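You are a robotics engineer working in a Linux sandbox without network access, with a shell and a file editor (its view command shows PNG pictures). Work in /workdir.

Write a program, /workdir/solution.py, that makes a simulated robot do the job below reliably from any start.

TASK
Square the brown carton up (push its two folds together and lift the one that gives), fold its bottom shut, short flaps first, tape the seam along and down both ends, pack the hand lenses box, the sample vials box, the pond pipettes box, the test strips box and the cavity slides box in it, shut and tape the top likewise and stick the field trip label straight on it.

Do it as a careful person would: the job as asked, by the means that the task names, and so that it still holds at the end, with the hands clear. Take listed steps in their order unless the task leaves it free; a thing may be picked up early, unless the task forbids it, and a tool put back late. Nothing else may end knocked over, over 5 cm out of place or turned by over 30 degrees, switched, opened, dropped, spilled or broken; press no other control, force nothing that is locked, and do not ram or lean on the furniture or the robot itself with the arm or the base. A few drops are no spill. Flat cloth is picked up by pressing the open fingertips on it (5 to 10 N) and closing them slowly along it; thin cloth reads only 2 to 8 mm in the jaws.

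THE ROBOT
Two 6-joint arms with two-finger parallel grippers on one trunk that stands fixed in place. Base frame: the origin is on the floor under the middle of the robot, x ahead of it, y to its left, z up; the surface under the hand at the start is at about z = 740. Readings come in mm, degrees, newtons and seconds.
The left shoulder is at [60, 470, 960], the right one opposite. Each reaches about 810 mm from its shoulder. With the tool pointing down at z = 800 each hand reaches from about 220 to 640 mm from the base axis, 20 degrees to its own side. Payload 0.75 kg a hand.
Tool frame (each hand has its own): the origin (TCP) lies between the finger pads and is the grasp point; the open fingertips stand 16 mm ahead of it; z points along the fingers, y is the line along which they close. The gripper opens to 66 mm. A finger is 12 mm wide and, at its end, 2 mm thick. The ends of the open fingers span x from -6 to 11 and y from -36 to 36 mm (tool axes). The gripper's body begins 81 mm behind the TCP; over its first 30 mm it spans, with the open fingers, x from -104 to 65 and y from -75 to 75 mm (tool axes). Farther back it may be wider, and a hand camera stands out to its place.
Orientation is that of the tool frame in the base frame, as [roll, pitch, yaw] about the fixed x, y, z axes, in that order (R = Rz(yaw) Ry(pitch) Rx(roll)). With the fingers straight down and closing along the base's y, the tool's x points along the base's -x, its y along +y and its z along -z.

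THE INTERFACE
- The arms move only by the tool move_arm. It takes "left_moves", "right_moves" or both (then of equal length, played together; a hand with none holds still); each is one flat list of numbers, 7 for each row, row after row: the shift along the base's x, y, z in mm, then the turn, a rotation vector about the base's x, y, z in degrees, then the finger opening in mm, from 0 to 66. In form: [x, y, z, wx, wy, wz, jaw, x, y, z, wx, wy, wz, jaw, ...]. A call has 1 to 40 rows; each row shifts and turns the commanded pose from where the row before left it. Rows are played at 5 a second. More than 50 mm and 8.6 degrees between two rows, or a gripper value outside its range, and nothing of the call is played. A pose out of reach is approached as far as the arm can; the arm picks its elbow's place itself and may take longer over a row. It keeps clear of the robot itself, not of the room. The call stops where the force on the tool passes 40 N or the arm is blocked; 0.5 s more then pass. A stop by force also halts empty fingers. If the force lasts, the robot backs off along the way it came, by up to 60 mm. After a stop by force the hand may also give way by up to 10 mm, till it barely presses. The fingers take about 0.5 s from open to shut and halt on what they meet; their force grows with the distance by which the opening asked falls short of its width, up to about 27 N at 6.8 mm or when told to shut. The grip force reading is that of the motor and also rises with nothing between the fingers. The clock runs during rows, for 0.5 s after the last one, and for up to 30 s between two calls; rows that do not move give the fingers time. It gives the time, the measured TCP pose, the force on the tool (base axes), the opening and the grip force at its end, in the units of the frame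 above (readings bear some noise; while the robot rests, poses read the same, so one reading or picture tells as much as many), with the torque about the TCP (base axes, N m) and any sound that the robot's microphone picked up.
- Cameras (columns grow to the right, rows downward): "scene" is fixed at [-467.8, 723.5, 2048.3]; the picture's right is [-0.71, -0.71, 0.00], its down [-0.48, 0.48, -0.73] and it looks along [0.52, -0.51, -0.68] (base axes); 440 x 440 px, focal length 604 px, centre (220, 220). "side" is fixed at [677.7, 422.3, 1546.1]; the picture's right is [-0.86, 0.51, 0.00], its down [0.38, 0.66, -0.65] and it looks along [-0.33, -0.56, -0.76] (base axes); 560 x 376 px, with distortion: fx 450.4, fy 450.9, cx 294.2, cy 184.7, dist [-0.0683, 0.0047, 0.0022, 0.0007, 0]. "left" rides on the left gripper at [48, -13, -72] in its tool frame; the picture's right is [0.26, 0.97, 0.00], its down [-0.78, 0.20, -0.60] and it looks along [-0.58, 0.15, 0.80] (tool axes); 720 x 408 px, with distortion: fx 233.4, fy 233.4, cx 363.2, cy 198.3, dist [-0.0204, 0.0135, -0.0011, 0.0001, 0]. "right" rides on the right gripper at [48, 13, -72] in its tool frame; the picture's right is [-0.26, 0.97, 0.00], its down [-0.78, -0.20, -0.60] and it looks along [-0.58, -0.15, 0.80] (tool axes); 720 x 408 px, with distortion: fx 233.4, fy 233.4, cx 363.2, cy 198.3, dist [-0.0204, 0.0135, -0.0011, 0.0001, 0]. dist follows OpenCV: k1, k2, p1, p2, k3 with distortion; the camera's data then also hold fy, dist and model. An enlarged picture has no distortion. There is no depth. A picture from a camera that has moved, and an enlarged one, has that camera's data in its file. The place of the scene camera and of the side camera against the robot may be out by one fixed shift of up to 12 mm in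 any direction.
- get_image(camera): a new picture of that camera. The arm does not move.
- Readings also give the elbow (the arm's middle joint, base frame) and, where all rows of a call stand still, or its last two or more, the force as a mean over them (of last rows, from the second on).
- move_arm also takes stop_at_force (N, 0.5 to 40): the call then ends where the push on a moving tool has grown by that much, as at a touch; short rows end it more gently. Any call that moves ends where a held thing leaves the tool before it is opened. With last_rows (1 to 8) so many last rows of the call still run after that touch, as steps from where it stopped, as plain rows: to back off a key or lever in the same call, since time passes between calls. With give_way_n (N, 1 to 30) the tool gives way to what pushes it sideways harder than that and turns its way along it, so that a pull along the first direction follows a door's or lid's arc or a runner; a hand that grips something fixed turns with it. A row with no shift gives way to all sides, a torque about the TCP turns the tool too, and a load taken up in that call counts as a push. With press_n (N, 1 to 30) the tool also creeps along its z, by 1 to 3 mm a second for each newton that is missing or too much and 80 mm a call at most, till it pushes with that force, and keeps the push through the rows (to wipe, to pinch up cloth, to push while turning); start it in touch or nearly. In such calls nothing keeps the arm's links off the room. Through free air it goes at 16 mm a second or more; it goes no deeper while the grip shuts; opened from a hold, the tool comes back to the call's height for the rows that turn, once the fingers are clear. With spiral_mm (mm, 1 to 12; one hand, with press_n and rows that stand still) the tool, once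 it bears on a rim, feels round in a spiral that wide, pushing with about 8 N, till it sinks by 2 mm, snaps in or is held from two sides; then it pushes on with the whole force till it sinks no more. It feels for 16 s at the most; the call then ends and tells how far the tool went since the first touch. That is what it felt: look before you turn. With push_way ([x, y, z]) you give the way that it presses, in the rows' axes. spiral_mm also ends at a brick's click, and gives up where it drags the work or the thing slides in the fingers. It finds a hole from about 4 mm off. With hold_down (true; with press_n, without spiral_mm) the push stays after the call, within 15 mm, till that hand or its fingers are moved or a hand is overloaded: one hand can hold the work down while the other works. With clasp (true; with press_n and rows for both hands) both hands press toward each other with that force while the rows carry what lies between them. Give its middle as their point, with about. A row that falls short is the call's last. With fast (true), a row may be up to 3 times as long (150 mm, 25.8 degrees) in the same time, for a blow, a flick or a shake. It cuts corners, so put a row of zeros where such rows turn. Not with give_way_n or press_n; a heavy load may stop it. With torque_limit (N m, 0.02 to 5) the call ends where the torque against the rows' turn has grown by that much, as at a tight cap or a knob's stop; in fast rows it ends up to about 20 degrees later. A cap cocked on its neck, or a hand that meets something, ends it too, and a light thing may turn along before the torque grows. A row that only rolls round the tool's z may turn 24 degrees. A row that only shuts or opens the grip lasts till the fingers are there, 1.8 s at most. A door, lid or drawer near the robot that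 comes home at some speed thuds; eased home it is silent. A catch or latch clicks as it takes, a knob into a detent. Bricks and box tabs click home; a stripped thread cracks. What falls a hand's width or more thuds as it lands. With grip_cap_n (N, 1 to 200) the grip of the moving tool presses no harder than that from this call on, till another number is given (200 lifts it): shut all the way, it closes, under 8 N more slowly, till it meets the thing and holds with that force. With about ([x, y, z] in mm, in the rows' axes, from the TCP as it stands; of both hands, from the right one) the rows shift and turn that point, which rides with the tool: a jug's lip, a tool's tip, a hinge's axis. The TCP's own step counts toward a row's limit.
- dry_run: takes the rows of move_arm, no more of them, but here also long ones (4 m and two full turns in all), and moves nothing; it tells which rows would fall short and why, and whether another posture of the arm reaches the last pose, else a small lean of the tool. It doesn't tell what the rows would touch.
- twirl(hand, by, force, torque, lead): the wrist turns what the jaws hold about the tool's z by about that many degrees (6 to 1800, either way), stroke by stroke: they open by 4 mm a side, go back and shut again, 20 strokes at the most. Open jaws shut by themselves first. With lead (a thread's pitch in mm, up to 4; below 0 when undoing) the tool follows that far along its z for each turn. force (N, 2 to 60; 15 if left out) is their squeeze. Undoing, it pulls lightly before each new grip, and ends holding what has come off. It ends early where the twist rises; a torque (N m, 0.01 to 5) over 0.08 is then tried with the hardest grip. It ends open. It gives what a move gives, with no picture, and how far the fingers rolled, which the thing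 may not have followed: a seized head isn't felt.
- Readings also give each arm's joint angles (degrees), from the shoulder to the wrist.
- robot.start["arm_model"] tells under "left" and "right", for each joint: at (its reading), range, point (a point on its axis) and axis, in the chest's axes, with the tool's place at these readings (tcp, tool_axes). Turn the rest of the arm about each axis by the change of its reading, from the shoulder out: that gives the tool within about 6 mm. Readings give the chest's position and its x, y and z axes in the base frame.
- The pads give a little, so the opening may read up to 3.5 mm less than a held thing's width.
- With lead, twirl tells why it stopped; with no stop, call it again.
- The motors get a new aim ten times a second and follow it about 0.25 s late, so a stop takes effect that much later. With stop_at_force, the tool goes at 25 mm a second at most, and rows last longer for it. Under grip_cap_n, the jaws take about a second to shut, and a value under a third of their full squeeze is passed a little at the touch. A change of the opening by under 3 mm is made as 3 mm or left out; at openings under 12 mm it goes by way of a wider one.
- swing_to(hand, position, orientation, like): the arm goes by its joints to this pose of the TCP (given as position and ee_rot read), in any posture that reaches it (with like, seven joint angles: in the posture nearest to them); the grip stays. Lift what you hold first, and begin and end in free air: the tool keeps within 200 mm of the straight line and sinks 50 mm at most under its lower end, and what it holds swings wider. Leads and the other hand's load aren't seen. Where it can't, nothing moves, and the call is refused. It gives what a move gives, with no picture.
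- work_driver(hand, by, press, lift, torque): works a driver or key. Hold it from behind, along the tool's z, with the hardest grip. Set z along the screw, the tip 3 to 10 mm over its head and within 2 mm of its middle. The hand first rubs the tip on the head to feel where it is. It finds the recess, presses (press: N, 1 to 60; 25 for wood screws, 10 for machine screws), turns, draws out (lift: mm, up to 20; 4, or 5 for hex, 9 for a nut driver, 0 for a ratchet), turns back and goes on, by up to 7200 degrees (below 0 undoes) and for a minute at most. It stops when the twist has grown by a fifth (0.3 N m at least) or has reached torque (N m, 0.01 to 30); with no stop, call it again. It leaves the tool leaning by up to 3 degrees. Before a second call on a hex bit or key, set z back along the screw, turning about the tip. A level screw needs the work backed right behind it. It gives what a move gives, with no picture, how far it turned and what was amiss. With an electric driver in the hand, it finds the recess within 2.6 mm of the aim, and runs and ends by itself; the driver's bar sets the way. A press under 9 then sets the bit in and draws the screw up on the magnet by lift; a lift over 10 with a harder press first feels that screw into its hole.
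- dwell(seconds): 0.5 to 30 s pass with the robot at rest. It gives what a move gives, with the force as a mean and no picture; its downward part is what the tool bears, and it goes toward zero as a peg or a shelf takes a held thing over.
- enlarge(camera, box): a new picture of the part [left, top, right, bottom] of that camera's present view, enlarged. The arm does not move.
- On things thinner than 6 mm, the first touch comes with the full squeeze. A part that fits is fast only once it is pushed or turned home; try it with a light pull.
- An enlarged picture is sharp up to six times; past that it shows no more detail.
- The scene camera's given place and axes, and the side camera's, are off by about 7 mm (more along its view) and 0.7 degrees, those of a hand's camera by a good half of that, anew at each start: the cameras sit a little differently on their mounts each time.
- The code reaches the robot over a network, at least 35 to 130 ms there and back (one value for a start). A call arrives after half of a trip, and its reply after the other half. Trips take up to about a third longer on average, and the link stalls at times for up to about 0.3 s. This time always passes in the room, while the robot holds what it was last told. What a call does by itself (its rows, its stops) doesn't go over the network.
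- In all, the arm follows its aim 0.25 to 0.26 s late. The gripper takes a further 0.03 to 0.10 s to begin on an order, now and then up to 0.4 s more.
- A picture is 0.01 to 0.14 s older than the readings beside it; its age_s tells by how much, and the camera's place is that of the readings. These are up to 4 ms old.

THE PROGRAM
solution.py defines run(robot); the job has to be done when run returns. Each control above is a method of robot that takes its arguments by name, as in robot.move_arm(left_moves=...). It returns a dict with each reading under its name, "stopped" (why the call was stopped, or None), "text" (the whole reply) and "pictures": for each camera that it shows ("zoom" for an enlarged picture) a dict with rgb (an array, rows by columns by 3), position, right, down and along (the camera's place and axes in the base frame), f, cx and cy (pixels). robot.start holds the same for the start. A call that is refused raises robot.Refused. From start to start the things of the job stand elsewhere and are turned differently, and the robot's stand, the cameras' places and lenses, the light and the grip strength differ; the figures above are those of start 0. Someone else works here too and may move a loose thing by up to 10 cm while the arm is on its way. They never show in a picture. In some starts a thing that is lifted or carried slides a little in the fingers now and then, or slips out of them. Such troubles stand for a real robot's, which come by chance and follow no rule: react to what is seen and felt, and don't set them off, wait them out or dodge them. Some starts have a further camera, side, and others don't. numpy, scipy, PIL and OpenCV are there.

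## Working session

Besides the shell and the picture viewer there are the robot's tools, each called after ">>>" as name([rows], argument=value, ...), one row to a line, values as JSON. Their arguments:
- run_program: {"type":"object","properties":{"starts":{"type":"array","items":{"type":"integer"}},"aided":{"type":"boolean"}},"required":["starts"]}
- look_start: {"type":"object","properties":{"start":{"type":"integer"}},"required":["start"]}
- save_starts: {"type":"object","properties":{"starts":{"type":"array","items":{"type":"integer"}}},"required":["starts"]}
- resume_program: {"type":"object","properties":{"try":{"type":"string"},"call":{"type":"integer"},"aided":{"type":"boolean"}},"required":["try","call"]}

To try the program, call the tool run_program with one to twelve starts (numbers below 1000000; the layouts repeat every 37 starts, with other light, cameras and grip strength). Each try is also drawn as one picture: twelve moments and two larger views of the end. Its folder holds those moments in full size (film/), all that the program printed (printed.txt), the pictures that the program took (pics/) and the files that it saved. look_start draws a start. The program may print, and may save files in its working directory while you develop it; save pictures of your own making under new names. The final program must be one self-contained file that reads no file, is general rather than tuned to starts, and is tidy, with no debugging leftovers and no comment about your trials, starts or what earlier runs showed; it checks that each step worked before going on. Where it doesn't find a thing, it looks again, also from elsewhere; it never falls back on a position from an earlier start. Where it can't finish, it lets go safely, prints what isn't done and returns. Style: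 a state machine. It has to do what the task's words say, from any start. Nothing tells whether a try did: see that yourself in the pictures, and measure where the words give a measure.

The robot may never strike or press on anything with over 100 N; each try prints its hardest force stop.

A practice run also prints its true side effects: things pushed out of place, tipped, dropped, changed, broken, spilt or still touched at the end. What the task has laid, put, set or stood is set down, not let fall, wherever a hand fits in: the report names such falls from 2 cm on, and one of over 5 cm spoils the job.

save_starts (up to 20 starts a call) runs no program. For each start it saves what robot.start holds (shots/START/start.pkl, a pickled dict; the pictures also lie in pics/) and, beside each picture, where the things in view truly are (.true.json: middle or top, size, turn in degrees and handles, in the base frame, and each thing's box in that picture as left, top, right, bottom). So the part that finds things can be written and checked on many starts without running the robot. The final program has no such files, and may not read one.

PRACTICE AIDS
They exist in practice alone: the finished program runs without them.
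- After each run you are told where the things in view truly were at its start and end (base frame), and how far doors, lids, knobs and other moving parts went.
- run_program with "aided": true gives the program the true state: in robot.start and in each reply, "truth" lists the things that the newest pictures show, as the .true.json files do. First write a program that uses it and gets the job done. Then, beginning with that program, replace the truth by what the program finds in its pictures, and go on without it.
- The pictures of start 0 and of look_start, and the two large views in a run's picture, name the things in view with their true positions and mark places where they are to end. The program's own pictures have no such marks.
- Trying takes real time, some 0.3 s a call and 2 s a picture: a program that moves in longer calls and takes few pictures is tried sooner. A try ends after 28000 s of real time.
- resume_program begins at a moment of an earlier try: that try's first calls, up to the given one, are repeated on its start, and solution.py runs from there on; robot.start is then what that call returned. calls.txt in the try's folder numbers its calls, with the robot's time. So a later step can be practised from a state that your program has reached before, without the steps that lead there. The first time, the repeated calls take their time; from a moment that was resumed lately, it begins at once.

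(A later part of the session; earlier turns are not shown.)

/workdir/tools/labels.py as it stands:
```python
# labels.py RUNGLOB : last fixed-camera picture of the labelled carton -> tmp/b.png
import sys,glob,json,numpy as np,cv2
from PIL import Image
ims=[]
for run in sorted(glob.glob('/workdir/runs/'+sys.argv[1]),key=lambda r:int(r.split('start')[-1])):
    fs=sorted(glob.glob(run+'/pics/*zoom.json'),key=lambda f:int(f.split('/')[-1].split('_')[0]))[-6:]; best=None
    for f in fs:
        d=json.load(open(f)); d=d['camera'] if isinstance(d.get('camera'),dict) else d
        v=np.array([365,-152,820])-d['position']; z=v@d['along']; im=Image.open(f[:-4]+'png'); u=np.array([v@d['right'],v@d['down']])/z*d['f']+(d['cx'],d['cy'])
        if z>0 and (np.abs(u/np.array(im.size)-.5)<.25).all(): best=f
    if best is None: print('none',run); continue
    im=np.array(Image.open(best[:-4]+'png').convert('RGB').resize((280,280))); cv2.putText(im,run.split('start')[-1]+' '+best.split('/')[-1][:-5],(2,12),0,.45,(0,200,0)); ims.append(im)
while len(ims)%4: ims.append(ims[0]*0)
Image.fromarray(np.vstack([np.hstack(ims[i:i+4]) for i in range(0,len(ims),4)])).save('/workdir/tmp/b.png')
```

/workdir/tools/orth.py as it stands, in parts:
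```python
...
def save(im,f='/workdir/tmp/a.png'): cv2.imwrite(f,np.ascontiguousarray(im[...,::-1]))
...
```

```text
truly, at the start (base frame, mm): brown carton middle [362.0, -84.0, 743.0], turned -85.0 degrees; hand lenses box middle [250.0, 130.0, 756.0], turned -85.0 degrees; brown carton inside top [323.0, -87.0, 815.0], turned -85.0 degrees; sample vials box middle [524.0, 131.0, 757.0], turned 85.0 degrees; pond pipettes box middle [385.0, 229.0, 754.0], turned 100.0 degrees; test strips box middle [478.0, 266.0, 753.0], turned -41.0 degrees; cavity slides box middle [228.0, 288.0, 751.0], turned -52.0 degrees; field trip label middle [563.0, -42.0, 815.0], turned -81.0 degrees; brown carton left bottom flap middle [282.0, -55.0, 750.0], turned to 0.0 degrees (shut 90.0, open 0.0); brown carton front bottom flap middle [281.0, -91.0, 743.0], turned to 0.0 degrees (shut 90.0, open 0.0); brown carton left wall middle [359.0, -49.0, 750.0], turned to 2.0 degrees (shut 90.0, open 0.0); brown carton left top flap middle [436.0, -42.0, 750.0], turned to 0.0 degrees (shut 90.0, open 0.0); brown carton back bottom flap middle [293.0, -230.0, 752.0], turned to 0.0 degrees (shut 90.0, open 0.0); brown carton front top flap middle [443.0, -77.0, 743.0], turned to 0.0 degrees (shut 90.0, open 0.0); brown carton back wall middle [374.0, -223.0, 752.0], turned to 178.0 degrees (shut 90.0, open 0.0); brown carton back top flap middle [455.0, -216.0, 752.0], turned to 0.0 degrees (shut 90.0, open 0.0)
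truly, at the end (base frame, mm): brown carton middle [427.0, -158.0, 789.0], turned -93.0 degrees; hand lenses box middle [356.0, -122.0, 764.0], turned 175.0 degrees; brown carton inside top [355.0, -154.0, 749.0], turned -93.0 degrees; sample vials box middle [353.0, -192.0, 765.0], turned 178.0 degrees; pond pipettes box middle [347.0, -159.0, 796.0], turned 177.0 degrees; test strips box middle [339.0, -107.0, 794.0], turned 177.0 degrees; cavity slides box middle [336.0, -214.0, 794.0], turned 178.0 degrees; field trip label middle [387.0, -160.0, 837.0], turned -3.0 degrees; red tape gun middle [390.0, -527.0, 769.0], turned 11.0 degrees; brown carton right top flap middle [350.0, -229.0, 831.0], turned to 89.8 degrees (shut 90.0, open 0.0); brown carton right wall middle [350.0, -264.0, 789.0], turned to 87.2 degrees (shut 90.0, open 0.0); brown carton back top flap middle [319.0, -159.0, 834.0], turned to 90.2 degrees (shut 90.0, open 0.0); brown carton front top flap middle [391.0, -156.0, 834.0], turned to 90.2 degrees (shut 90.0, open 0.0); brown carton back wall middle [283.0, -157.0, 789.0], turned to 92.8 degrees (shut 90.0, open 0.0)
truly, parts that move: brown carton left bottom flap turns from 90 (shut) to 0 (open) degrees: 0 at the start, 0 to 103 on the way, 89.7 at the end; brown carton front bottom flap turns from 90 (shut) to 0 (open) degrees: 0 at the start, -3.8 to 90.3 on the way, 90 at the end; brown carton left wall turns from 90 (shut) to 0 (open) degrees: 2 at the start, 2 to 135 on the way, 87.2 at the end; brown carton left top flap turns from 90 (shut) to 0 (open) degrees: 0 at the start, -60 to 108.9 on the way, 89.8 at the end; brown carton back bottom flap turns from 90 (shut) to 0 (open) degrees: 0 at the start, -7.6 to 90.1 on the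 way, 90 at the end; brown carton front top flap turns from 90 (shut) to 0 (open) degrees: 0 at the start, -101 to 90.2 on the way, 90.2 at the end; brown carton back wall turns from 90 (shut) to 0 (open) degrees: 178 at the start, 45 to 178 on the way, 92.8 at the end; brown carton back top flap turns from 90 (shut) to 0 (open) degrees: 0 at the start, -74.2 to 90.3 on the way, 90.2 at the end
put_gun_back: a move fell short: stopped in row 4 (right hand): the held thing left the tool; the commanded pose is now the measured one
The job is done.

start 814516: the program ran to its end; ended at 1188 s after 854 calls; force stops 0; side effects: none; picture: runs/172_start814516/film.png
truly, at the start (base frame, mm): brown carton middle [371.0, -199.0, 743.0], turned -82.0 degrees; hand lenses box middle [399.0, 181.0, 756.0], turned 137.0 degrees; brown carton inside top [331.0, -204.0, 815.0], turned -82.0 degrees; sample vials box middle [381.0, 29.0, 757.0], turned -22.0 degrees; pond pipettes box middle [527.0, 25.0, 754.0], turned 15.0 degrees; test strips box middle [287.0, 149.0, 753.0], turned 126.0 degrees; cavity slides box middle [267.0, 38.0, 751.0], turned -146.0 degrees; field trip label middle [595.0, -118.0, 815.0], turned -74.0 degrees; brown carton back wall middle [389.0, -338.0, 752.0], turned to 178.0 degrees (shut 90.0, open 0.0); brown carton back top flap middle [470.0, -327.0, 752.0], turned to 0.0 degrees (shut 90.0, open 0.0); brown carton back bottom flap middle [309.0, -349.0, 752.0], turned to 0.0 degrees (shut 90.0, open 0.0); brown carton front top flap middle [451.0, -188.0, 743.0], turned to 0.0 degrees (shut 90.0, open 0.0); brown carton left wall middle [366.0, -164.0, 750.0], turned to 2.0 degrees (shut 90.0, open 0.0);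 brown carton left top flap middle [443.0, -154.0, 750.0], turned to 0.0 degrees (shut 90.0, open 0.0); brown carton front bottom flap middle [290.0, -210.0, 743.0], turned to 0.0 degrees (shut 90.0, open 0.0); brown carton left bottom flap middle [289.0, -175.0, 750.0], turned to 0.0 degrees (shut 90.0, open 0.0)
truly, at the end (base frame, mm): brown carton middle [424.0, -161.0, 789.0], turned -93.0 degrees; hand lenses box middle [353.0, -116.0, 765.0], turned 177.0 degrees; brown carton inside top [352.0, -157.0, 749.0], turned -93.0 degrees; sample vials box middle [348.0, -187.0, 765.0], turned 177.0 degrees; pond pipettes box middle [346.0, -154.0, 795.0], turned 177.0 degrees; test strips box middle [338.0, -102.0, 794.0], turned 177.0 degrees; cavity slides box middle [332.0, -206.0, 794.0], turned 177.0 degrees; field trip label middle [385.0, -158.0, 837.0], turned -4.0 degrees; red tape gun middle [350.0, -620.0, 769.0], turned 12.0 degrees; brown carton right top flap middle [347.0, -230.0, 831.0], turned to 89.8 degrees (shut 90.0, open 0.0); brown carton right wall middle [346.0, -265.0, 789.0], turned to 88.9 degrees (shut 90.0, open 0.0); brown carton back top flap middle [316.0, -158.0, 834.0], turned to 90.1 degrees (shut 90.0, open 0.0); brown carton front top flap middle [388.0, -159.0, 834.0], turned to 90.1 degrees (shut 90.0, open 0.0)
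truly, parts that move: brown carton back wall turns from 90 (shut) to 0 (open) degrees: 178 at the start, 45 to 178 on the way, 91.1 at the end; brown carton back top flap turns from 90 (shut) to 0 (open) degrees: 0 at the start, -60.2 to 90.3 on the way, 90.1 at the end; brown carton back bottom flap turns from 90 (shut) to 0 (open) degrees: 0 at the start, -9.7 to 90.3 on the way, 90 at the end; brown carton front top flap turns from 90 (shut) to 0 (open) degrees: 0 at the start, -95.1 to 90.1 on the way, 90.1 at the end; brown carton left wall turns from 90 (shut) to 0 (open) degrees: 2 at the start, 2 to 135 on the way, 88.9 at the end; brown carton left top flap turns from 90 (shut) to 0 (open) degrees: 0 at the start, -52.6 to 109.2 on the way, 89.8 at the end; brown carton front bottom flap turns from 90 (shut) to 0 (open) degrees: 0 at the start, -4.1 to 90.3 on the way, 90 at the end; brown carton left bottom flap turns from 90 (shut) to 0 (open) degrees: 0 at the start, 0 to 109.9 on the way, 89.7 at the end
The job is done.

start 929143: the program ran to its end; ended at 1180 s after 867 calls; force stops 0; side effects: none; picture: runs/172_start929143/film.png
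truly, at the start (base frame, mm): brown carton middle [337.0, -189.0, 743.0], turned -75.0 degrees; hand lenses box middle [448.0, 163.0, 756.0], turned 74.0 degrees; brown carton inside top [299.0, -200.0, 815.0], turned -75.0 degrees; sample vials box middle [313.0, 28.0, 757.0], turned -90.0 degrees; pond pipettes box middle [364.0, 176.0, 754.0], turned -98.0 degrees; test strips box middle [269.0, 188.0, 753.0], turned 28.0 degrees; cavity slides box middle [566.0, 118.0, 751.0], turned 159.0 degrees; field trip label middle [564.0, -102.0, 815.0], turned -73.0 degrees; brown carton left wall middle [328.0, -156.0, 750.0], turned to 2.0 degrees (shut 90.0, open 0.0); brown carton left top flap middle [403.0, -135.0, 750.0], turned to 0.0 degrees (shut 90.0, open 0.0); brown carton front top flap middle [416.0, -168.0, 743.0], turned to 0.0 degrees (shut 90.0, open 0.0); brown carton back wall middle [374.0, -324.0, 752.0], turned to 178.0 degrees (shut 90.0, open 0.0); brown carton left bottom flap middle [253.0, -176.0, 750.0], turned to 0.0 degrees (shut 90.0, open 0.0); brown carton front bottom flap middle [259.0, -211.0, 743.0], turned to 0.0 degrees (shut 90.0, open 0.0); brown carton back top flap middle [453.0, -303.0, 752.0], turned to 0.0 degrees (shut 90.0, open 0.0); brown carton back bottom flap middle [296.0, -346.0, 752.0], turned to 0.0 degrees (shut 90.0, open 0.0)
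truly, at the end (base frame, mm): brown carton middle [426.0, -149.0, 789.0], turned -91.0 degrees; hand lenses box middle [362.0, -112.0, 764.0], turned 178.0 degrees; brown carton inside top [354.0, -148.0, 749.0], turned -91.0 degrees; sample vials box middle [358.0, -183.0, 765.0], turned 177.0 degrees; pond pipettes box middle [352.0, -150.0, 796.0], turned 177.0 degrees; test strips box middle [347.0, -98.0, 794.0], turned 177.0 degrees; cavity slides box middle [340.0, -204.0, 794.0], turned 177.0 degrees; field trip label middle [386.0, -150.0, 837.0], turned -2.0 degrees; red tape gun middle [376.0, -609.0, 769.0], turned -6.0 degrees; brown carton right top flap middle [351.0, -222.0, 831.0], turned to 89.7 degrees (shut 90.0, open 0.0); brown carton right wall middle [351.0, -258.0, 789.0], turned to 87.3 degrees (shut 90.0, open 0.0); brown carton back top flap middle [318.0, -153.0, 835.0], turned to 90.1 degrees (shut 90.0, open 0.0); brown carton front top flap middle [390.0, -149.0, 835.0], turned to 90.1 degrees (shut 90.0, open 0.0); carton leaflet middle [681.0, -552.0, 873.0], turned -87.0 degrees; brown carton back wall middle [282.0, -152.0, 789.0], turned to 92.7 degrees (shut 90.0, open 0.0)
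truly, parts that move: brown carton left wall turns from 90 (shut) to 0 (open) degrees: 2 at the start, 2 to 135 on the way, 87.3 at the end; brown carton left top flap turns from 90 (shut) to 0 (open) degrees: 0 at the start, -56.1 to 109.2 on the way, 89.7 at the end; brown carton front top flap turns from 90 (shut) to 0 (open) degrees: 0 at the start, -93.1 to 90.1 on the way, 90.1 at the end; brown carton back wall turns from 90 (shut) to 0 (open) degrees: 178 at the start, 45 to 178 on the way, 92.7 at the end; brown carton left bottom flap turns from 90 (shut) to 0 (open) degrees: 0 at the start, -0.4 to 104.6 on the way, 89.7 at the end; brown carton front bottom flap turns from 90 (shut) to 0 (open) degrees: 0 at the start, -0.5 to 90.4 on the way, 90 at the end; brown carton back top flap turns from 90 (shut) to 0 (open) degrees: 0 at the start, -67 to 90.3 on the way, 90.1 at the end; brown carton back bottom flap turns from 90 (shut) to 0 (open) degrees: 0 at the start, -9.3 to 90 on the way, 90 at the end
The job is done.
```

```bash
cd /workdir; python3 tools/ends.py '172_*'; python3 -c "
from PIL import Image
im=Image.open('tmp/a.png'); im.resize((im.width*3//4,im.height*3//4),Image.LANCZOS).save('tmp/a.png')"; python3 tools/labels.py '172_*'
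```

```text
24
```

View /workdir/tmp/a.png

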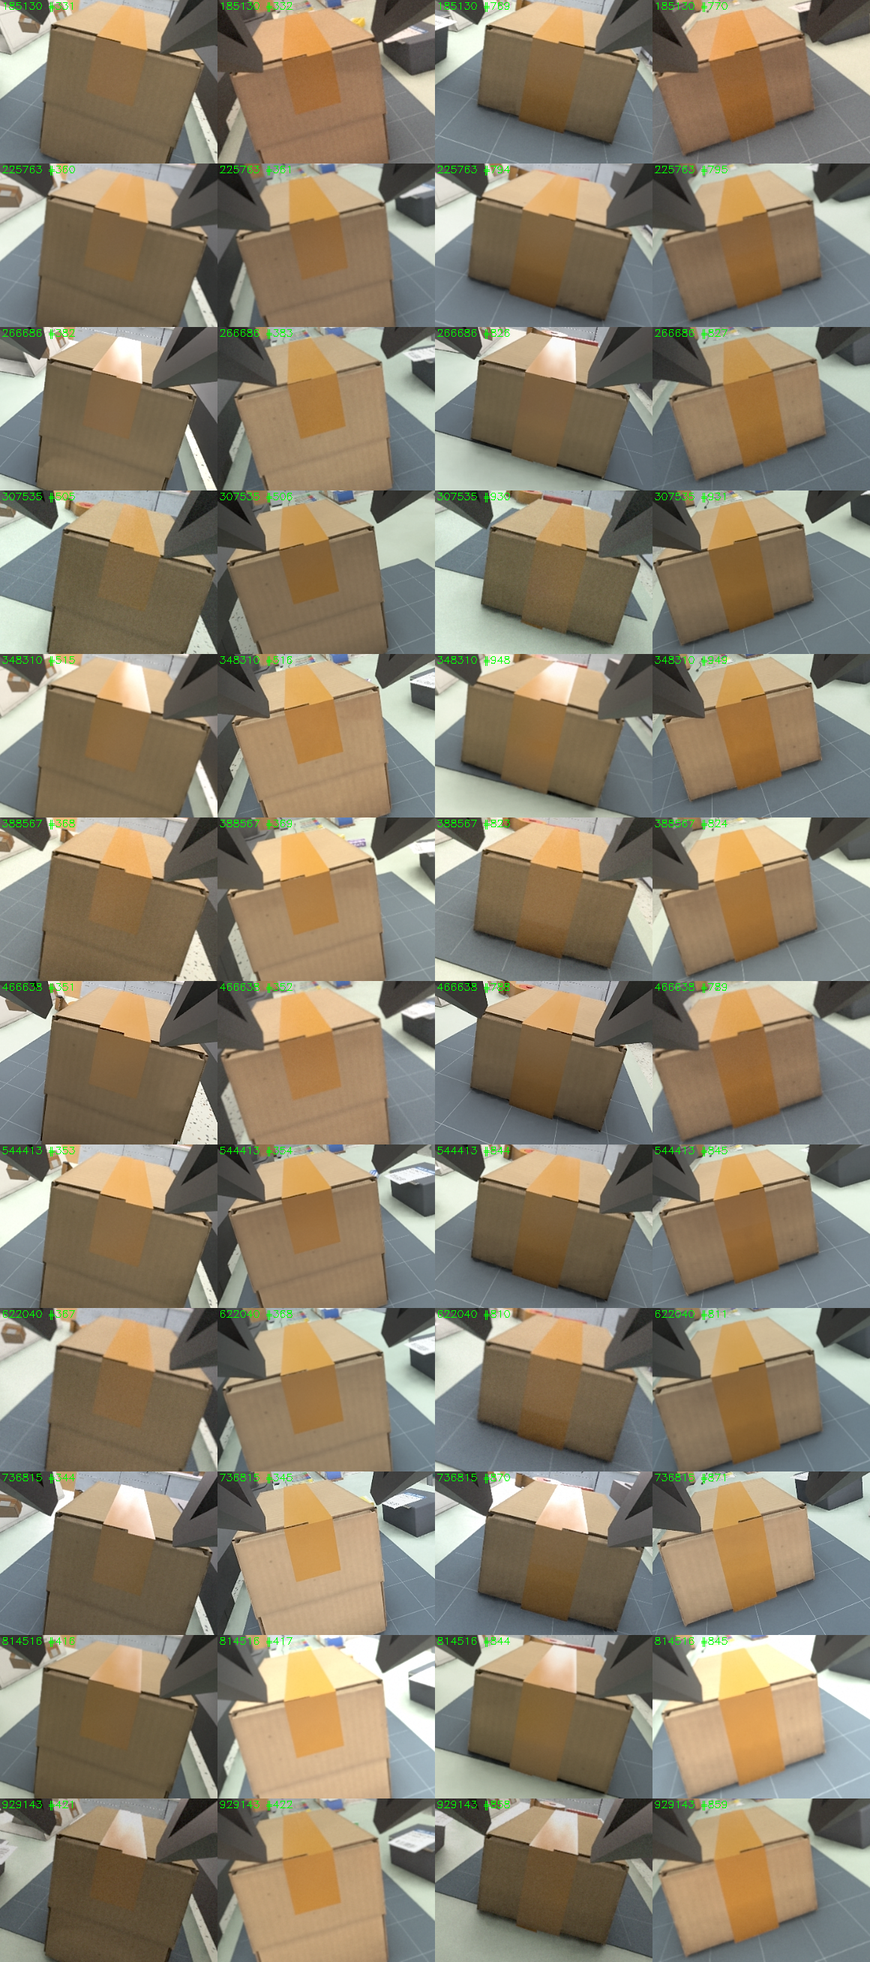

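View /workdir/tmp/b.png

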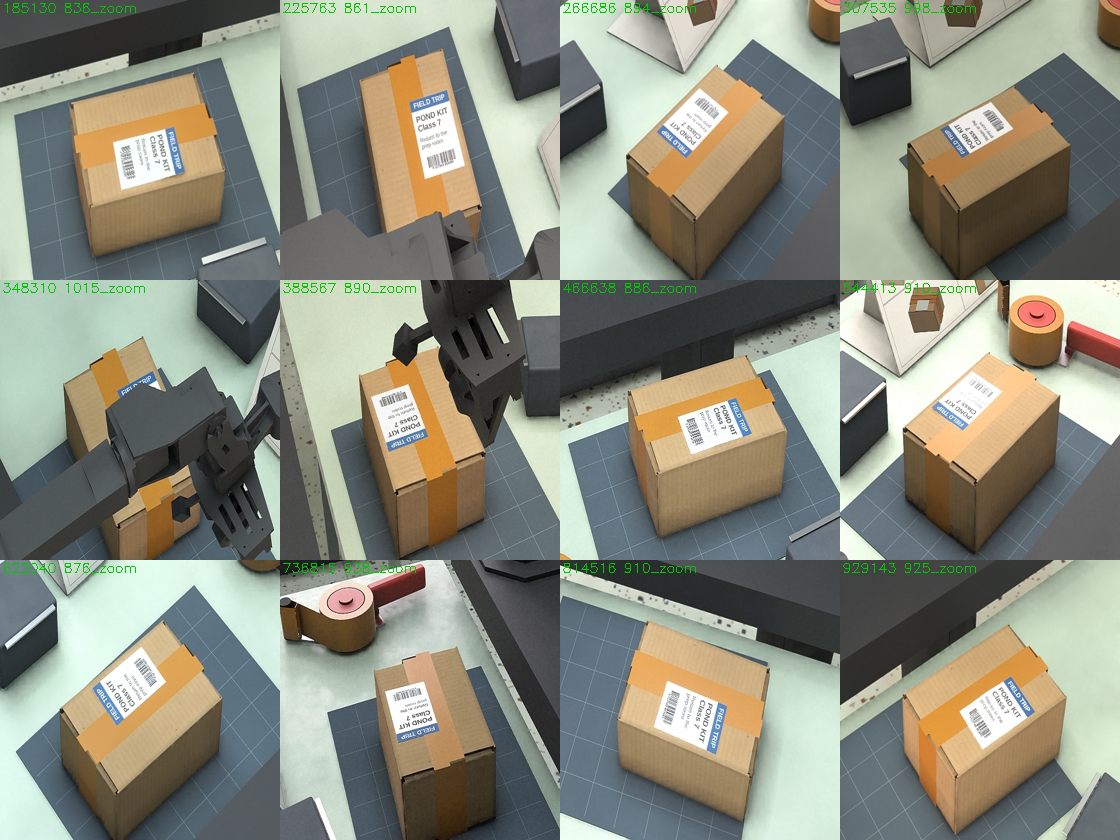

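```bash
cd /workdir; sed -n 249,315p src/job.py; sed -n 1005,1049p src/job.py; tail -66 runs/172_start466638/calls.txt | head -0; awk '{printf "%s %s %s; ", $1,$2,substr($4,1,1)}' runs/172_start466638/calls.txt | grep -o '7[3-8][0-9] [0-9.]* [a-z];' | tr '\n' ' '; ls runs/172_start466638/pics | grep png | sort -n | tail -48 | tr '\n' ' '
```

```text
    def raise_fold(self, heights):
        """Sets a fingertip against each fold, so high over the mat, pushes them together and lifts the right one a little.

        Gives the carton's foot frame as each hand has felt it, or None if the fold does not give."""
        rig, F = self.rig, self.carton.foot
        ajar = (self.carton.opening - 2.5) * (self.carton.opening > 5)

        def tips():
            return np.array([apply(rig.arms[hand].pose, CHISEL_TIP[hand]) for hand in HANDS])

        def span():
            return np.linalg.norm(np.subtract(*tips()))

        self.begin("right", [chisel("right", F, RIGHT_FOLD + 14, 45)] + [raised_fold(F, a) for a in (0, 45, 90, 135)], OPEN)
        self.begin("left", [chisel("left", F, LEFT_FOLD - 14, z) for z in (45, 0)], SHUT)
        self.confirm_carton()
        F = self.carton.foot
        rig.move(left=chisel("left", F, LEFT_FOLD - 14, 8), right=chisel("right", F, RIGHT_FOLD + 14, 8), step=15)
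        rig.move(left=chisel("left", F, LEFT_FOLD - 14, 0, -6 * Z), right=chisel("right", F, RIGHT_FOLD + 14, 1, -6 * Z),
                 step=4, hold=1)
        FL, FR = (shifted(F, Z * z) for z in tips()[:, 2] - MAT + heights)
        rig.move(left=[chisel("left", FL, LEFT_FOLD - 12, 3), chisel("left", FL, LEFT_FOLD - 6, 0)],
                 right=[raised_fold(FR, ajar + 1, off=12), raised_fold(FR, ajar, off=6)], step=4, hold=1)
        rig.settle(*HANDS, within=0.6)
        rig.move(left=chisel("left", FL, LEFT_FOLD + 1, 0, X * 6), right=raised_fold(FR, ajar, 6, off=-1), step=3, hold=1)
        flat = span()
        rig.move(right=raised_fold(FR, ajar + 8, 8, off=-1), step=5)
        log("   span", heights, flat, span(), end="")  # dev
        if span() > RIGHT_FOLD - LEFT_FOLD - 12:
            rig.move(left=chisel("left", FL, LEFT_FOLD, 0, X * 20), right=raised_fold(FR, ajar + 15, 20), step=4, hold=1)
            log("", flat - span(), end="")  # dev
            if 1.8 < flat - span() < 12 + ajar / 2:
                rig.move(right=raised_fold(FR, ajar / 2 + 28, 20), step=8, hold=1)
                log("", flat - span(), FL[2, 3] - MAT, FR[2, 3] - MAT)  # dev
                if 5 < flat - span() < 24:
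                    return FL, FR
            rig.move(left=chisel("left", FL, LEFT_FOLD, 0, X * 5), right=raised_fold(FR, ajar + 3, 5), step=8)
        log(" no")  # dev
        rig.move(left=[chisel("left", FL, LEFT_FOLD - 40, z) for z in (1, 45)],
                 right=[raised_fold(FR, ajar + 4, off=25), chisel("right", FR, RIGHT_FOLD + 25, 60)], step=10)
        return None

    def open_carton(self):
        """Pushes the two folds together, lifts the one that gives and bends it past square."""
        rig = self.rig
        for heights in FOLD_HEIGHTS:
            frames = self.raise_fold(heights)
            if frames:
                break
            self.find_carton(self.carton, self.carton.opened(8.0), opening=15.0)
            if gap(self.carton.foot, self.carton.but(**self.site("lying")).foot)[0] > 30:
                raise Trouble("the fold has not given, and the carton has moved")
        else:
            raise Trouble("the fold does not give")
        FL, FR = frames
        rig.move(left=[chisel("left", FL, LEFT_FOLD, 0, X * 12)] * 4,
                 right=[raised_fold(FR, a, 14) for a in (40, 55, 70, 84)], step=12)
        rig.move(right=raised_fold(FR, 86, 18, 5), step=6)
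        self.carton = self.carton.but(opening=85.0, x=FL[0, 3], y=FL[1, 3])
        rig.move(left=[chisel("left", FL, LEFT_FOLD - 20, 5), chisel("left", FL, LEFT_FOLD - 120, 130)])
        rig.move(right=[raised_fold(FR, a, push, 6) for a, push in ((95, 18), (105, 16), (120, 12), (134, 10))], step=12)
        rig.move(right=[raised_fold(FR, a, off=off) for a, off in ((125, 0), (110, 0), (95, 0), (85, 8), (75, 70))], step=16)
        self.find_carton(self.carton, self.carton.opened(35.0), self.carton.opened(5.0), opening=15.0)
        if self.carton.opening < 65:
            raise Trouble("the carton has sprung back")
        return "stand_bottom_up"

    def plan_label(self):
        """A hand, a grip and a side of the seam that serve at the feeder and on the carton."""
        B, fingers = self.carton.rim, hand_skin(LABEL_JAW)
        at_feeder, at_carton = self.things("label"), self.things()
        for grip in label_grips():
            taking = [round_label(self.label, grip, 45), round_label(self.label, grip), holding_label(self.label, grip, 85, 45)]
            if min(clearance(apply(T, fingers), at_feeder) for T in taking) < 3:
                continue
            for hand, w in itertools.product(HANDS[::-1], (34, -34)):
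                L = label_place(B, hand, w)
                laying = [holding_label(L, grip, 100), holding_label(L, grip), holding_label(L, grip, 40, 50)]
                pressing = [on_label(OTHER[hand], L, y, z) for y, z in ((90, 60), (-6, 0))]
                if (min(best_posture(*way)[1] for way in ((hand, taking), (hand, laying), (OTHER[hand], pressing))) > 3
                        and clearance(apply(laying[1], HAND_SKIN), at_carton) > 5):
                    return hand, grip, w
        raise Trouble("no hand can take the label")

    def fetch_label(self):
        """Pinches the end of the label that stands out from the feeder, and peels the label off."""
        rig = self.rig
        self.park(*HANDS)
        self.label = before = self.find_level("label", self.label)
        hand, grip, w = self.plan_label()
        log("   label plan", hand, w, grip[0], grip[1][:3, 2] * 10)  # dev
        self.begin(hand, [round_label(before, grip, back) for back in (45, 0)], LABEL_JAW)
        self.busy.add(hand)
        self.label = L = self.find_level("label", before)
        if gap(before, L)[0] > 14:
            raise Trouble("the label is not where it was")
        rig.move(**{hand: [round_label(L, grip, back) for back in (20, 0)]}, step=8, hold=1)
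        rig.settle(hand)
        for _ in range(3):
            # The label may brush both fingers as they bend it up, which stops the move like a slip.
            with contextlib.suppress(Slip):
                rig.move(**{hand: holding_label(L, grip, 2)}, jaw={hand: 14}, step=4, hold=1)
                break
        rig.grip(hand, SHUT, grip_cap_n=FULL_GRIP_N)
        peek_label(self, hand)  # dev
        rig.move(**{hand: [holding_label(L, grip, *at) for at in ((15, 2), (45, 20), (85, 45))]}, step=8)
        self.eyes.glance(L[:3, 3], 300)
        if self.eyes.label_at(L) is not None:
            raise Trouble("the label is still on the feeder")
        self.label_plan, self.load[hand] = (hand, grip, w), apply(inverse(grip[1]), skin(-LABEL_HALF - 12 * Z, LABEL_HALF))
        return "lay_label"

730 1028.4 g; 731 1028.5 e; 732 1028.5 e; 733 1032.0 m; 734 1032.1 g; 735 1032.1 g; 736 1032.2 e; 737 1032.2 e; 738 1037.0 m; 739 1041.7 m; 740 1041.8 e; 741 1041.8 e; 742 1041.9 e; 743 1041.9 e; 744 1046.8 m; 745 1046.9 e; 746 1046.9 g; 747 1047.0 e; 748 1047.0 e; 749 1049.3 m; 750 1050.1 m; 751 1050.9 m; 752 1051.7 m; 753 1053.7 m; 754 1058.6 m; 755 1059.3 s; 756 1060.1 s; 757 1060.8 s; 758 1060.8 g; 759 1060.9 e; 760 1061.0 e; 761 1064.5 m; 762 1066.7 m; 763 1066.8 g; 764 1066.8 g; 765 1066.9 e; 766 1066.9 e; 767 1070.6 m; 768 1072.7 m; 769 1072.8 e; 770 1072.8 e; 771 1072.9 e; 772 1072.9 e; 773 1077.7 m; 774 1077.8 e; 775 1077.8 g; 776 1077.9 e; 777 1078.0 e; 778 1080.2 m; 779 1081.0 m; 780 1081.7 m; 781 1083.5 m; 782 1084.8 m; 783 1087.8 m; 784 1087.8 e; 785 1087.9 g; 786 1087.9 e; 787 1088.0 e; 788 1091.9 m; 789 1097.6 m; 784_left.png 785_zoom.png 786_zoom.png 788_left.png 789_right.png 790_zoom.png 791_zoom.png 794_zoom.png 795_zoom.png 796_zoom.png 797_zoom.png 799_zoom.png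 800_right.png 801_zoom.png 802_zoom.png 812_left.png 813_zoom.png 814_zoom.png 818_left.png 819_right.png 820_zoom.png 821_zoom.png 824_zoom.png 825_zoom.png 826_zoom.png 827_zoom.png 829_zoom.png 830_right.png 831_zoom.png 832_zoom.png 839_zoom.png 840_right.png 841_zoom.png 842_zoom.png 845_left.png 846_right.png 847_zoom.png 848_zoom.png 849_left.png 850_right.png 851_zoom.png 852_zoom.png 881_zoom.png 882_zoom.png 883_zoom.png 884_zoom.png 885_zoom.png 886_zoom.png 
```

```bash
cd /workdir; python3 - <<'E'
from PIL import Image
import numpy as np
r='runs/172_start466638/pics/'
ims=[Image.open(r+f+'.png').convert('RGB') for f in ('800_right','801_zoom','802_zoom','830_right','831_zoom','832_zoom')]
ims=[np.array(i.resize((int(i.width*320/i.height) if i.width>1.5*i.height else 320,320))) for i in ims]
Image.fromarray(np.vstack([np.hstack(ims[:3]),np.hstack(ims[3:])])).save('tmp/a.png')
E
grep -n -A14 'def label_grips\|def round_label\|def holding_label' src/moves.py | cut -c1-190; grep -n 'LABEL_' src/moves.py src/model.py | head; grep -n -A22 'def settle' src/rig.py
```

```text
172:def label_grips():
173-    """Ways to pinch the label's free end, the plainest first: how far that is bent up, and the tool in its frame."""
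174-    ways = itertools.product((30, 38, 46, 54, 62), (0, 15, -15, 30, -30, 45, -45), (90, -90))
175-    for dip, swerve, roll in sorted(ways, key=lambda way: abs(way[0] - 44) / 8 + abs(way[1]) / 12):
176-        yield dip, placed(aimed(90 + swerve, 0, roll), FINGERTIP, LABEL_PINCH)
177-
178-
179-def label_place(B, hand, w):
180-    """Where the label is to lie, with its pinched end toward this hand's side; B is the rim frame."""
181-    return B @ pose(rot(Z, 90 * SIDE[hand]), (0, w, CARD / 2 + 0.5))
182-
183-
184:def round_label(L, grip, back=0.0):
185-    """The open jaws round the free end of the label at L."""
186-    return placed(holding_label(L, grip)[:3, :3], FINGERTIP + back * Z, apply(L, LABEL_PINCH))
187-
188-
189:def holding_label(L, grip, height=0.0, back=0.0):
190-    """The hand on the bent-up end of the label, whose bend is so high over its place L and whose far end over its own."""
191-    dip, pinch = grip
192-    length = LABEL_HALF[1] - LABEL_BEND[1]
193-    drawn = length - np.sqrt(length ** 2 - min(height, length * np.sin(np.radians(dip + 6))) ** 2)
194-    return L @ placed(rot(X, -dip), LABEL_BEND, LABEL_BEND + (0, drawn - back, height)) @ pinch
195-
196-
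197-def on_label(hand, L, y, z=0.0, force=0.0):
198-    """The shut fingers on the middle line of the label at L, coming from this hand's side."""
199-    T = placed(aimed(bearing(hand, L[:3, 3]) + 10 * SIDE[hand], 46, 90), FINGERTIP, apply(L, (0, y, z + 1)))
200-    return pushing(hand, T, -force * Z)
201-
202-
203-def lookouts(hand, point):
src/moves.py:3:BOX_GRIP_N, GUN_SWING_N, FULL_GRIP_N, LABEL_JAW = 12, 15, 200, 32.0
src/moves.py:176:        yield dip, placed(aimed(90 + swerve, 0, roll), FINGERTIP, LABEL_PINCH)
src/moves.py:186:    return placed(holding_label(L, grip)[:3, :3], FINGERTIP + back * Z, apply(L, LABEL_PINCH))
src/moves.py:192:    length = LABEL_HALF[1] - LABEL_BEND[1]
src/moves.py:194:    return L @ placed(rot(X, -dip), LABEL_BEND, LABEL_BEND + (0, drawn - back, height)) @ pinch
src/model.py:17:LABEL_HALF, LABEL_BEND, LABEL_PINCH = vec(32, 50, 0.2), vec(0, -17, 0), vec(0, -37, 0)
175:    def settle(self, *hands, tries=2, within=1.0):
176-        """Works off what the hands still lack of their goals."""
177-        for _ in range(tries):
178-            tracks = {}
179-            for hand in hands:
180-                arm = self.arms[hand]
181-                distance = gap(arm.pose, arm.goal)[0]
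182-                if distance > 20:
183-                    arm.restart()
184-                    raise Trouble(f"something holds the {hand} hand up")
185-                if distance > within:
186-                    lack = np.clip(arm.goal_joints - arm.joints, -1.5, 1.5)
187-                    arm.lead = arm.lead + lack
188-                    tracks[hand] = [arm.sent + lack]
189-            if not tracks:
190-                return
191-            self.play(tracks)
192-
193-    def grip(self, hand, opening, rows=3, **options):
194-        arm = self.arms[hand]
195-        arm.jaw = float(opening)
196-        self.play({hand: [arm.sent] * rows}, **options)
197-        return arm.width
```

View /workdir/tmp/a.png

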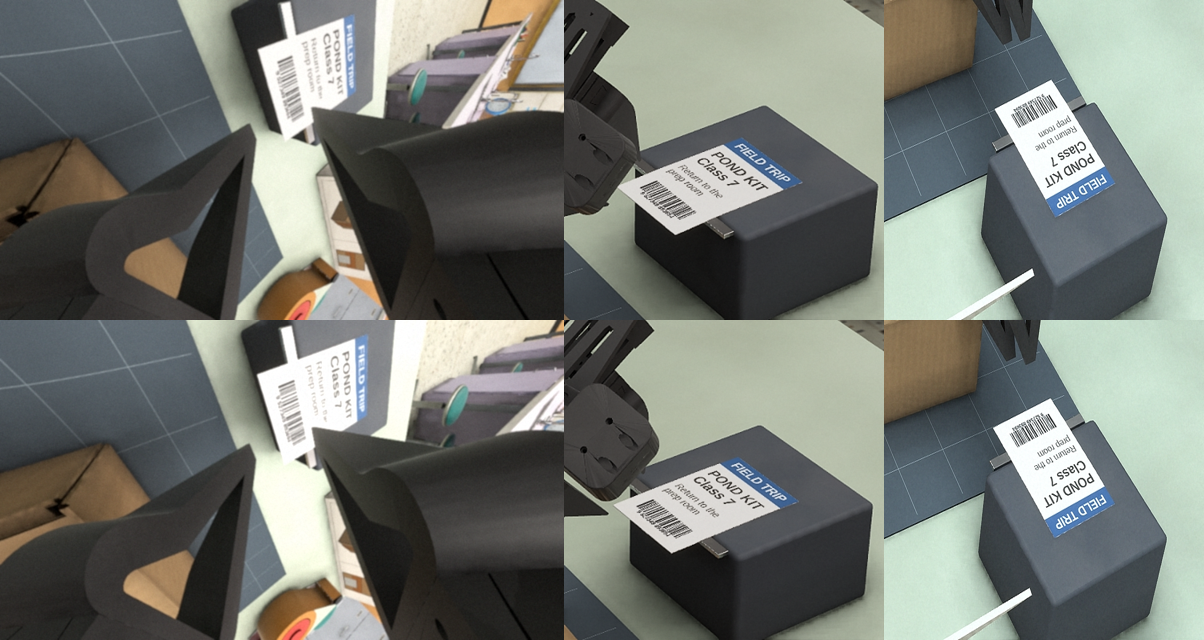

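```bash
cd /workdir; awk '{k=substr($4,1,1); if(k=="m") printf "%s:%.1f ", $1,$2-t; else printf "%s ",k; t=$2}' runs/172_start348310/calls.txt | cut -c1-2000 | grep -o '12[0-9]:.*' | cut -c1-1000; echo; ls runs/172_start348310/film; grep -n -A12 'def chisel\|def raised_fold' src/moves.py | cut -c1-170; python3 -c "
from PIL import Image
import glob
fs=sorted(glob.glob('runs/172_start544413/film/*'))[7:10]+sorted(glob.glob('runs/172_start348310/film/*'))[3:6]; print([f.split('/')[-1] for f in fs])
im=Image.new('RGB',(1080,720))
for i,f in enumerate(fs): im.paste(Image.open(f).convert('RGB').resize((360,360)),(i%3*360,i//3*360))
im.save('tmp/a.png')"
```

```text
120:1.8 121:1.4 g 123:1.2 124:0.8 125:1.8 126:2.0 127:1.4 g e e 131:2.7 g e e 135:1.3 136:1.4 137:3.8 138:1.8 139:2.4 g 141:1.2 142:0.8 143:1.8 144:2.6 145:1.4 g e e 149:3.3 g e e 153:1.2 154:0.8 155:1.4 156:2.8 157:1.8 158:3.4 g 160:1.2 161:0.8 162:1.8 163:2.2 164:1.4 g e e 168:2.6 169:3.4 g e e 173:1.9 174:2.1 175:4.0 176:1.4 e g e e 181:2.6 e g e e 186:1.8 187:2.2 188:3.2 189:1.4 e g e e 194:2.7 e g e e 199:1.8 200:2.4 201:1.8 202:1.5 e g e e 207:3.4 208:3.6 g g e e 213:1.6 214:1.9 215:1.8 216:2.6 s 218:1.8 219:3.4 s s g e e 225:4.0 226:2.2 g g e e 231:4.1 232:2.2 e e e e e e e e e e e e e e e e e 250:1.8 e e e 254:1.8 g e e 258:5.0 e e e 262:5.0 263:2.9 264:3.6 g g e e 269:1.5 270:1.8 271:2.1 272:0.8 273:0.8 274:2.2 275:1.4 276:2.4 277:1.6 278:3.0 279:0.9 280:2.2 281:2.6 282:3.6 g g e e 287:3.3 288:4.1 g g e e 293:1.3 294:1.0 295:2.8 296:6.0 297:1.6 298:2.0 299:0.8 300:0.9 g g e e 305:7.3 g g e e 310:2.1 311:1.6 312:3.4 313:2.0 314:1.4 315:1.1 g g e e 320:6.5 321:1.6 g g e e 326:1.

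00_0s.png
01_43s.png
02_90s.png
03_149s.png
04_215s.png
05_303s.png
06_428s.png
07_592s.png
08_777s.png
09_963s.png
10_1127s.png
11_1304s.png
18:def chisel(hand, F, u, z, force=(0, 0, 0)):
19-    """A fingertip set against a fold of the lying carton, whose foot frame is F."""
20-    axes, tip = aimed(0, 55, -90) if hand == "left" else aimed(180, 55, 90), CHISEL_TIP[hand]
21-    return pushing(hand, F @ placed(axes, tip, (u, -25, z)), F[:3, :3] @ force, tip)
22-
23-
24:def raised_fold(F, angle, push=0.0, bend=0.0, off=0.0):
25-    """The right fingertip in the fold that gives, at this angle of the end wall, pushing toward the other fold."""
26-    out, onward = rot(Y, -angle) @ X, rot(Y, -angle) @ Z
27-    u, _, z = vec(LONG / 2, 0, CARD) + out * (SHORT + off)
28-    toward = -unit(X * LONG + out * SHORT) if not bend else -out
29-    return chisel("right", F, u, z, toward * push + onward * bend)
30-
31-
32-def clasp(hand, C, grip, dip=0.0, force=0.0, off=0.0):
33-    """Both fingertips on an end wall of the carton, whose middle frame is C; grip is their place and roll."""
34-    v, w, roll = grip
35-    inward = -SIDE[hand] * X
36-    axes = rot(Z, SIDE[hand] * dip) @ frame(inward, x=-Y) @ rot(Z, SIDE[hand] * roll)
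['07_586s.png', '08_765s.png', '09_896s.png', '03_149s.png', '04_215s.png', '05_303s.png']
```

View /workdir/tmp/a.png

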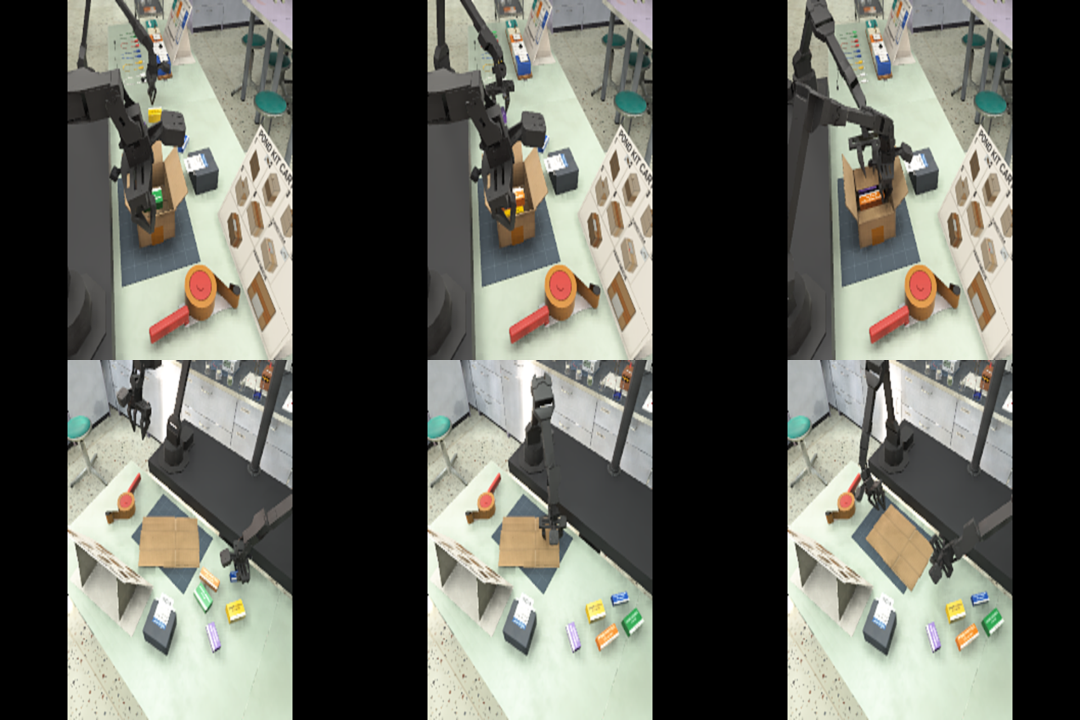

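```bash
cd /workdir; cat > solution.py <<'E'
import numpy as np
from PIL import Image
def run(robot):
    s=robot.start; print({k:s[k] for k in ('stopped','right_position','right_ee_rot','right_force','right_grip_width','left_position','left_force')})
    ims=[]
    for cam in ('scene','side'):
        try: p=robot.get_image(camera=cam)['pictures'][cam]
        except Exception: continue
        v=np.array(s['right_position'])-p['position']; z=v@p['along']; u=np.array([v@p['right'],v@p['down']])/z*p['f']+(p['cx'],p['cy']); r=110*p['f']/z
        ims.append(robot.enlarge(camera=cam,box=[int(x) for x in (*(u-r),*(u+r))])['pictures']['zoom']['rgb'])
    ims.append(robot.get_image(camera='right')['pictures']['right']['rgb'][:,156:564])
    Image.fromarray(np.hstack([np.array(Image.fromarray(i).resize((380,380))) for i in ims])).save('probe.png')
E
```

```text
(no output)
```

>>> resume_program(try="172_start348310", call=214)

```text
start 348310: the program ran to its end; ended at 255 s after 5 calls; force stops 1, the hardest at 40 N; side effects: none; picture: runs/173_start348310/film.png
truly, at the start (base frame, mm): brown carton middle [332.0, -196.0, 743.0], turned -52.0 degrees; hand lenses box middle [455.0, 38.0, 756.0], turned 78.0 degrees; brown carton inside top [300.0, -220.0, 815.0], turned -52.0 degrees; sample vials box middle [361.0, 205.0, 757.0], turned -68.0 degrees; pond pipettes box middle [376.0, 27.0, 754.0], turned 94.0 degrees; test strips box middle [531.0, 145.0, 753.0], turned 57.0 degrees; cavity slides box middle [238.0, 67.0, 751.0], turned 136.0 degrees; field trip label middle [630.0, -75.0, 815.0], turned -76.0 degrees; brown carton back wall middle [418.0, -306.0, 752.0], turned to 178.0 degrees (shut 90.0, open 0.0); brown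 carton back top flap middle [482.0, -256.0, 752.0], turned to 0.0 degrees (shut 90.0, open 0.0); brown carton back bottom flap middle [353.0, -356.0, 752.0], turned to 0.0 degrees (shut 90.0, open 0.0); carton leaflet middle [705.0, -388.0, 873.0], turned -80.0 degrees; red tape gun middle [383.0, -589.0, 769.0], turned 11.0 degrees; brown carton front top flap middle [396.0, -146.0, 743.0], turned to 0.0 degrees (shut 90.0, open 0.0); brown carton front bottom flap middle [267.0, -246.0, 743.0], turned to 0.0 degrees (shut 90.0, open 0.0); brown carton left wall middle [310.0, -168.0, 750.0], turned to 2.0 degrees (shut 90.0, open 0.0)
truly, at the end (base frame, mm): brown carton middle [348.0, -124.0, 743.0], turned -91.0 degrees; hand lenses box middle [317.0, 351.0, 756.0], turned 155.0 degrees; brown carton inside top [309.0, -123.0, 815.0], turned -91.0 degrees; sample vials box middle [396.0, 192.0, 757.0], turned 141.0 degrees; pond pipettes box middle [434.0, 273.0, 754.0], turned 152.0 degrees; test strips box middle [531.0, 145.0, 753.0], turned 57.0 degrees; cavity slides box middle [276.0, 272.0, 751.0], turned 138.0 degrees; field trip label middle [630.0, -75.0, 815.0], turned -76.0 degrees; brown carton right wall middle [344.0, -299.0, 746.0], turned to 2.0 degrees (shut 90.0, open 0.0); brown carton right bottom flap middle [266.0, -297.0, 746.0], turned to 0.0 degrees (shut 90.0, open 0.0); brown carton left wall middle [349.0, -89.0, 750.0], turned to 2.0 degrees (shut 90.0, open 0.0); brown carton back wall middle [344.0, -264.0, 752.0], turned to 178.0 degrees (shut 90.0, open 0.0); brown carton left bottom flap middle [272.0, -87.0, 750.0], turned to 0.0 degrees (shut 90.0, open 0.0); brown carton back bottom flap middle [263.0, -262.0, 752.0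], turned to 0.0 degrees (shut 90.0, open 0.0); brown carton right top flap middle [421.0, -301.0, 746.0], turned to 0.0 degrees (shut 90.0, open 0.0); brown carton left top flap middle [426.0, -91.0, 750.0], turned to 0.0 degrees (shut 90.0, open 0.0)
truly, parts that move: brown carton back wall turns from 90 (shut) to 0 (open) degrees: 178 at the start, 178 to 178 on the way, 178 at the end; brown carton back top flap turns from 90 (shut) to 0 (open) degrees: 0 at the start, 0 to 0 on the way, 0 at the end; brown carton back bottom flap turns from 90 (shut) to 0 (open) degrees: 0 at the start, 0 to 0 on the way, 0 at the end; brown carton front top flap turns from 90 (shut) to 0 (open) degrees: 0 at the start, 0 to 0 on the way, 0 at the end; brown carton front bottom flap turns from 90 (shut) to 0 (open) degrees: 0 at the start, 0 to 0 on the way, 0 at the end; brown carton left wall turns from 90 (shut) to 0 (open) degrees: 2 at the start, 2 to 2 on the way, 2 at the end; brown carton left top flap turns from 90 (shut) to 0 (open) degrees: 0 at the start, 0 to 0 on the way, 0 at the end; brown carton left bottom flap turns from 90 (shut) to 0 (open) degrees: 0 at the start, 0 to 0 on the way, 0 at the end
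{'stopped': 'stopped in row 6 (right hand): the force on the tool passed its limit at 40 N (the readings are from after the stop); the commanded pose is now the measured one', 'right_position': [315.4, -364.7, 773.7], 'right_ee_rot': [145.5, -0.3, -179.4], 'right_force': [0.5, -1.0, 3.8], 'right_grip_width': 65.2, 'left_position': [338.8, 9.3, 755.5], 'left_force': [-3.5, 4.3, 4.7]}
```

>>> resume_program(try="172_start466638", call=752)

```text
start 466638: the program ran to its end; ended at 1052 s after 5 calls; force stops 1, the hardest at 49 N; side effects: pond label is still touched; pond box front top is still touched; picture: runs/174_start466638/film.png
truly, at the start (base frame, mm): brown carton middle [430.0, -120.0, 743.0], turned -86.0 degrees; hand lenses box middle [326.0, 172.0, 756.0], turned -122.0 degrees; brown carton inside top [390.0, -122.0, 815.0], turned -86.0 degrees; sample vials box middle [479.0, 251.0, 757.0], turned -94.0 degrees; pond pipettes box middle [341.0, 304.0, 754.0], turned -179.0 degrees; test strips box middle [494.0, 135.0, 753.0], turned 140.0 degrees; cavity slides box middle [640.0, 184.0, 751.0], turned -126.0 degrees; field trip label middle [609.0, -54.0, 815.0], turned -87.0 degrees; brown carton front bottom flap middle [349.0, -125.0, 743.0], turned to 0.0 degrees (shut 90.0, open 0.0); brown carton left bottom flap middle [350.0, -89.0, 750.0], turned to 0.0 degrees (shut 90.0, open 0.0); brown carton left wall middle [428.0, -85.0, 750.0], turned to 2.0 degrees (shut 90.0, open 0.0); brown carton back bottom flap middle [358.0, -264.0, 752.0], turned to 0.0 degrees (shut 90.0, open 0.0); brown carton back wall middle [439.0, -259.0, 752.0], turned to 178.0 degrees (shut 90.0, open 0.0); brown carton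 front top flap middle [511.0, -114.0, 743.0], turned to 0.0 degrees (shut 90.0, open 0.0); brown carton left top flap middle [505.0, -80.0, 750.0], turned to 0.0 degrees (shut 90.0, open 0.0); brown carton back top flap middle [520.0, -254.0, 752.0], turned to 0.0 degrees (shut 90.0, open 0.0)
truly, at the end (base frame, mm): brown carton middle [455.0, -151.0, 789.0], turned -92.0 degrees; hand lenses box middle [381.0, -107.0, 768.0], turned 178.0 degrees; brown carton inside top [382.0, -148.0, 752.0], turned -92.0 degrees; sample vials box middle [384.0, -179.0, 768.0], turned 178.0 degrees; pond pipettes box middle [375.0, -148.0, 797.0], turned 178.0 degrees; test strips box middle [373.0, -99.0, 797.0], turned 178.0 degrees; cavity slides box middle [363.0, -191.0, 798.0], turned 178.0 degrees; field trip label middle [611.0, -54.0, 820.0], turned -87.0 degrees; label feeder middle [642.0, -52.0, 777.0], turned -87.0 degrees; brown carton front top flap middle [422.0, -149.0, 836.0], turned to 90.2 degrees (shut 90.0, open 0.0); brown carton left top flap middle [390.0, -80.0, 834.0], turned to 89.9 degrees (shut 90.0, open 0.0); brown carton left wall middle [387.0, -44.0, 792.0], turned to 87.3 degrees (shut 90.0, open 0.0); brown carton front bottom flap middle [418.0, -149.0, 745.0], turned to 90.0 degrees (shut 90.0, open 0.0); brown carton left bottom flap middle [386.0, -80.0, 750.0], turned to 89.7 degrees (shut 90.0, open 0.0); brown carton back top flap middle [349.0, -153.0, 839.0], turned to 90.2 degrees (shut 90.0, open 0.0); brown carton right top flap middle [381.0, -222.0, 834.0], turned to 89.9 degrees (shut 90.0, open 0.0)
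truly, parts that move: brown carton front bottom flap turns from 90 (shut) to 0 (open) degrees: 0 at the start, -2.3 to 90.4 on the way, 90 at the end; brown carton left bottom flap turns from 90 (shut) to 0 (open) degrees: 0 at the start, 0 to 107.7 on the way, 89.7 at the end; brown carton left wall turns from 90 (shut) to 0 (open) degrees: 2 at the start, 2 to 135 on the way, 87.3 at the end; brown carton back bottom flap turns from 90 (shut) to 0 (open) degrees: 0 at the start, -10.5 to 90 on the way, 90 at the end; brown carton back wall turns from 90 (shut) to 0 (open) degrees: 178 at the start, 45 to 178 on the way, 92.7 at the end; brown carton front top flap turns from 90 (shut) to 0 (open) degrees: 0 at the start, -101.8 to 90.3 on the way, 90.2 at the end; brown carton left top flap turns from 90 (shut) to 0 (open) degrees: 0 at the start, -60.3 to 108.6 on the way, 89.9 at the end; brown carton back top flap turns from 90 (shut) to 0 (open) degrees: 0 at the start, -77.3 to 90.3 on the way, 90.2 at the end
{'stopped': 'stopped in row 2 (right hand): the force on the tool passed its limit at 49 N (the readings are from after the stop); the commanded pose is now the measured one', 'right_position': [564.4, -65.8, 831.5], 'right_ee_rot': [137.8, -2.2, 92.2], 'right_force': [1.1, 2.5, 3.3], 'right_grip_width': 19.1, 'left_position': [294.6, 405.2, 1077.6], 'left_force': [2.9, -1.1, -0.3]}
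```

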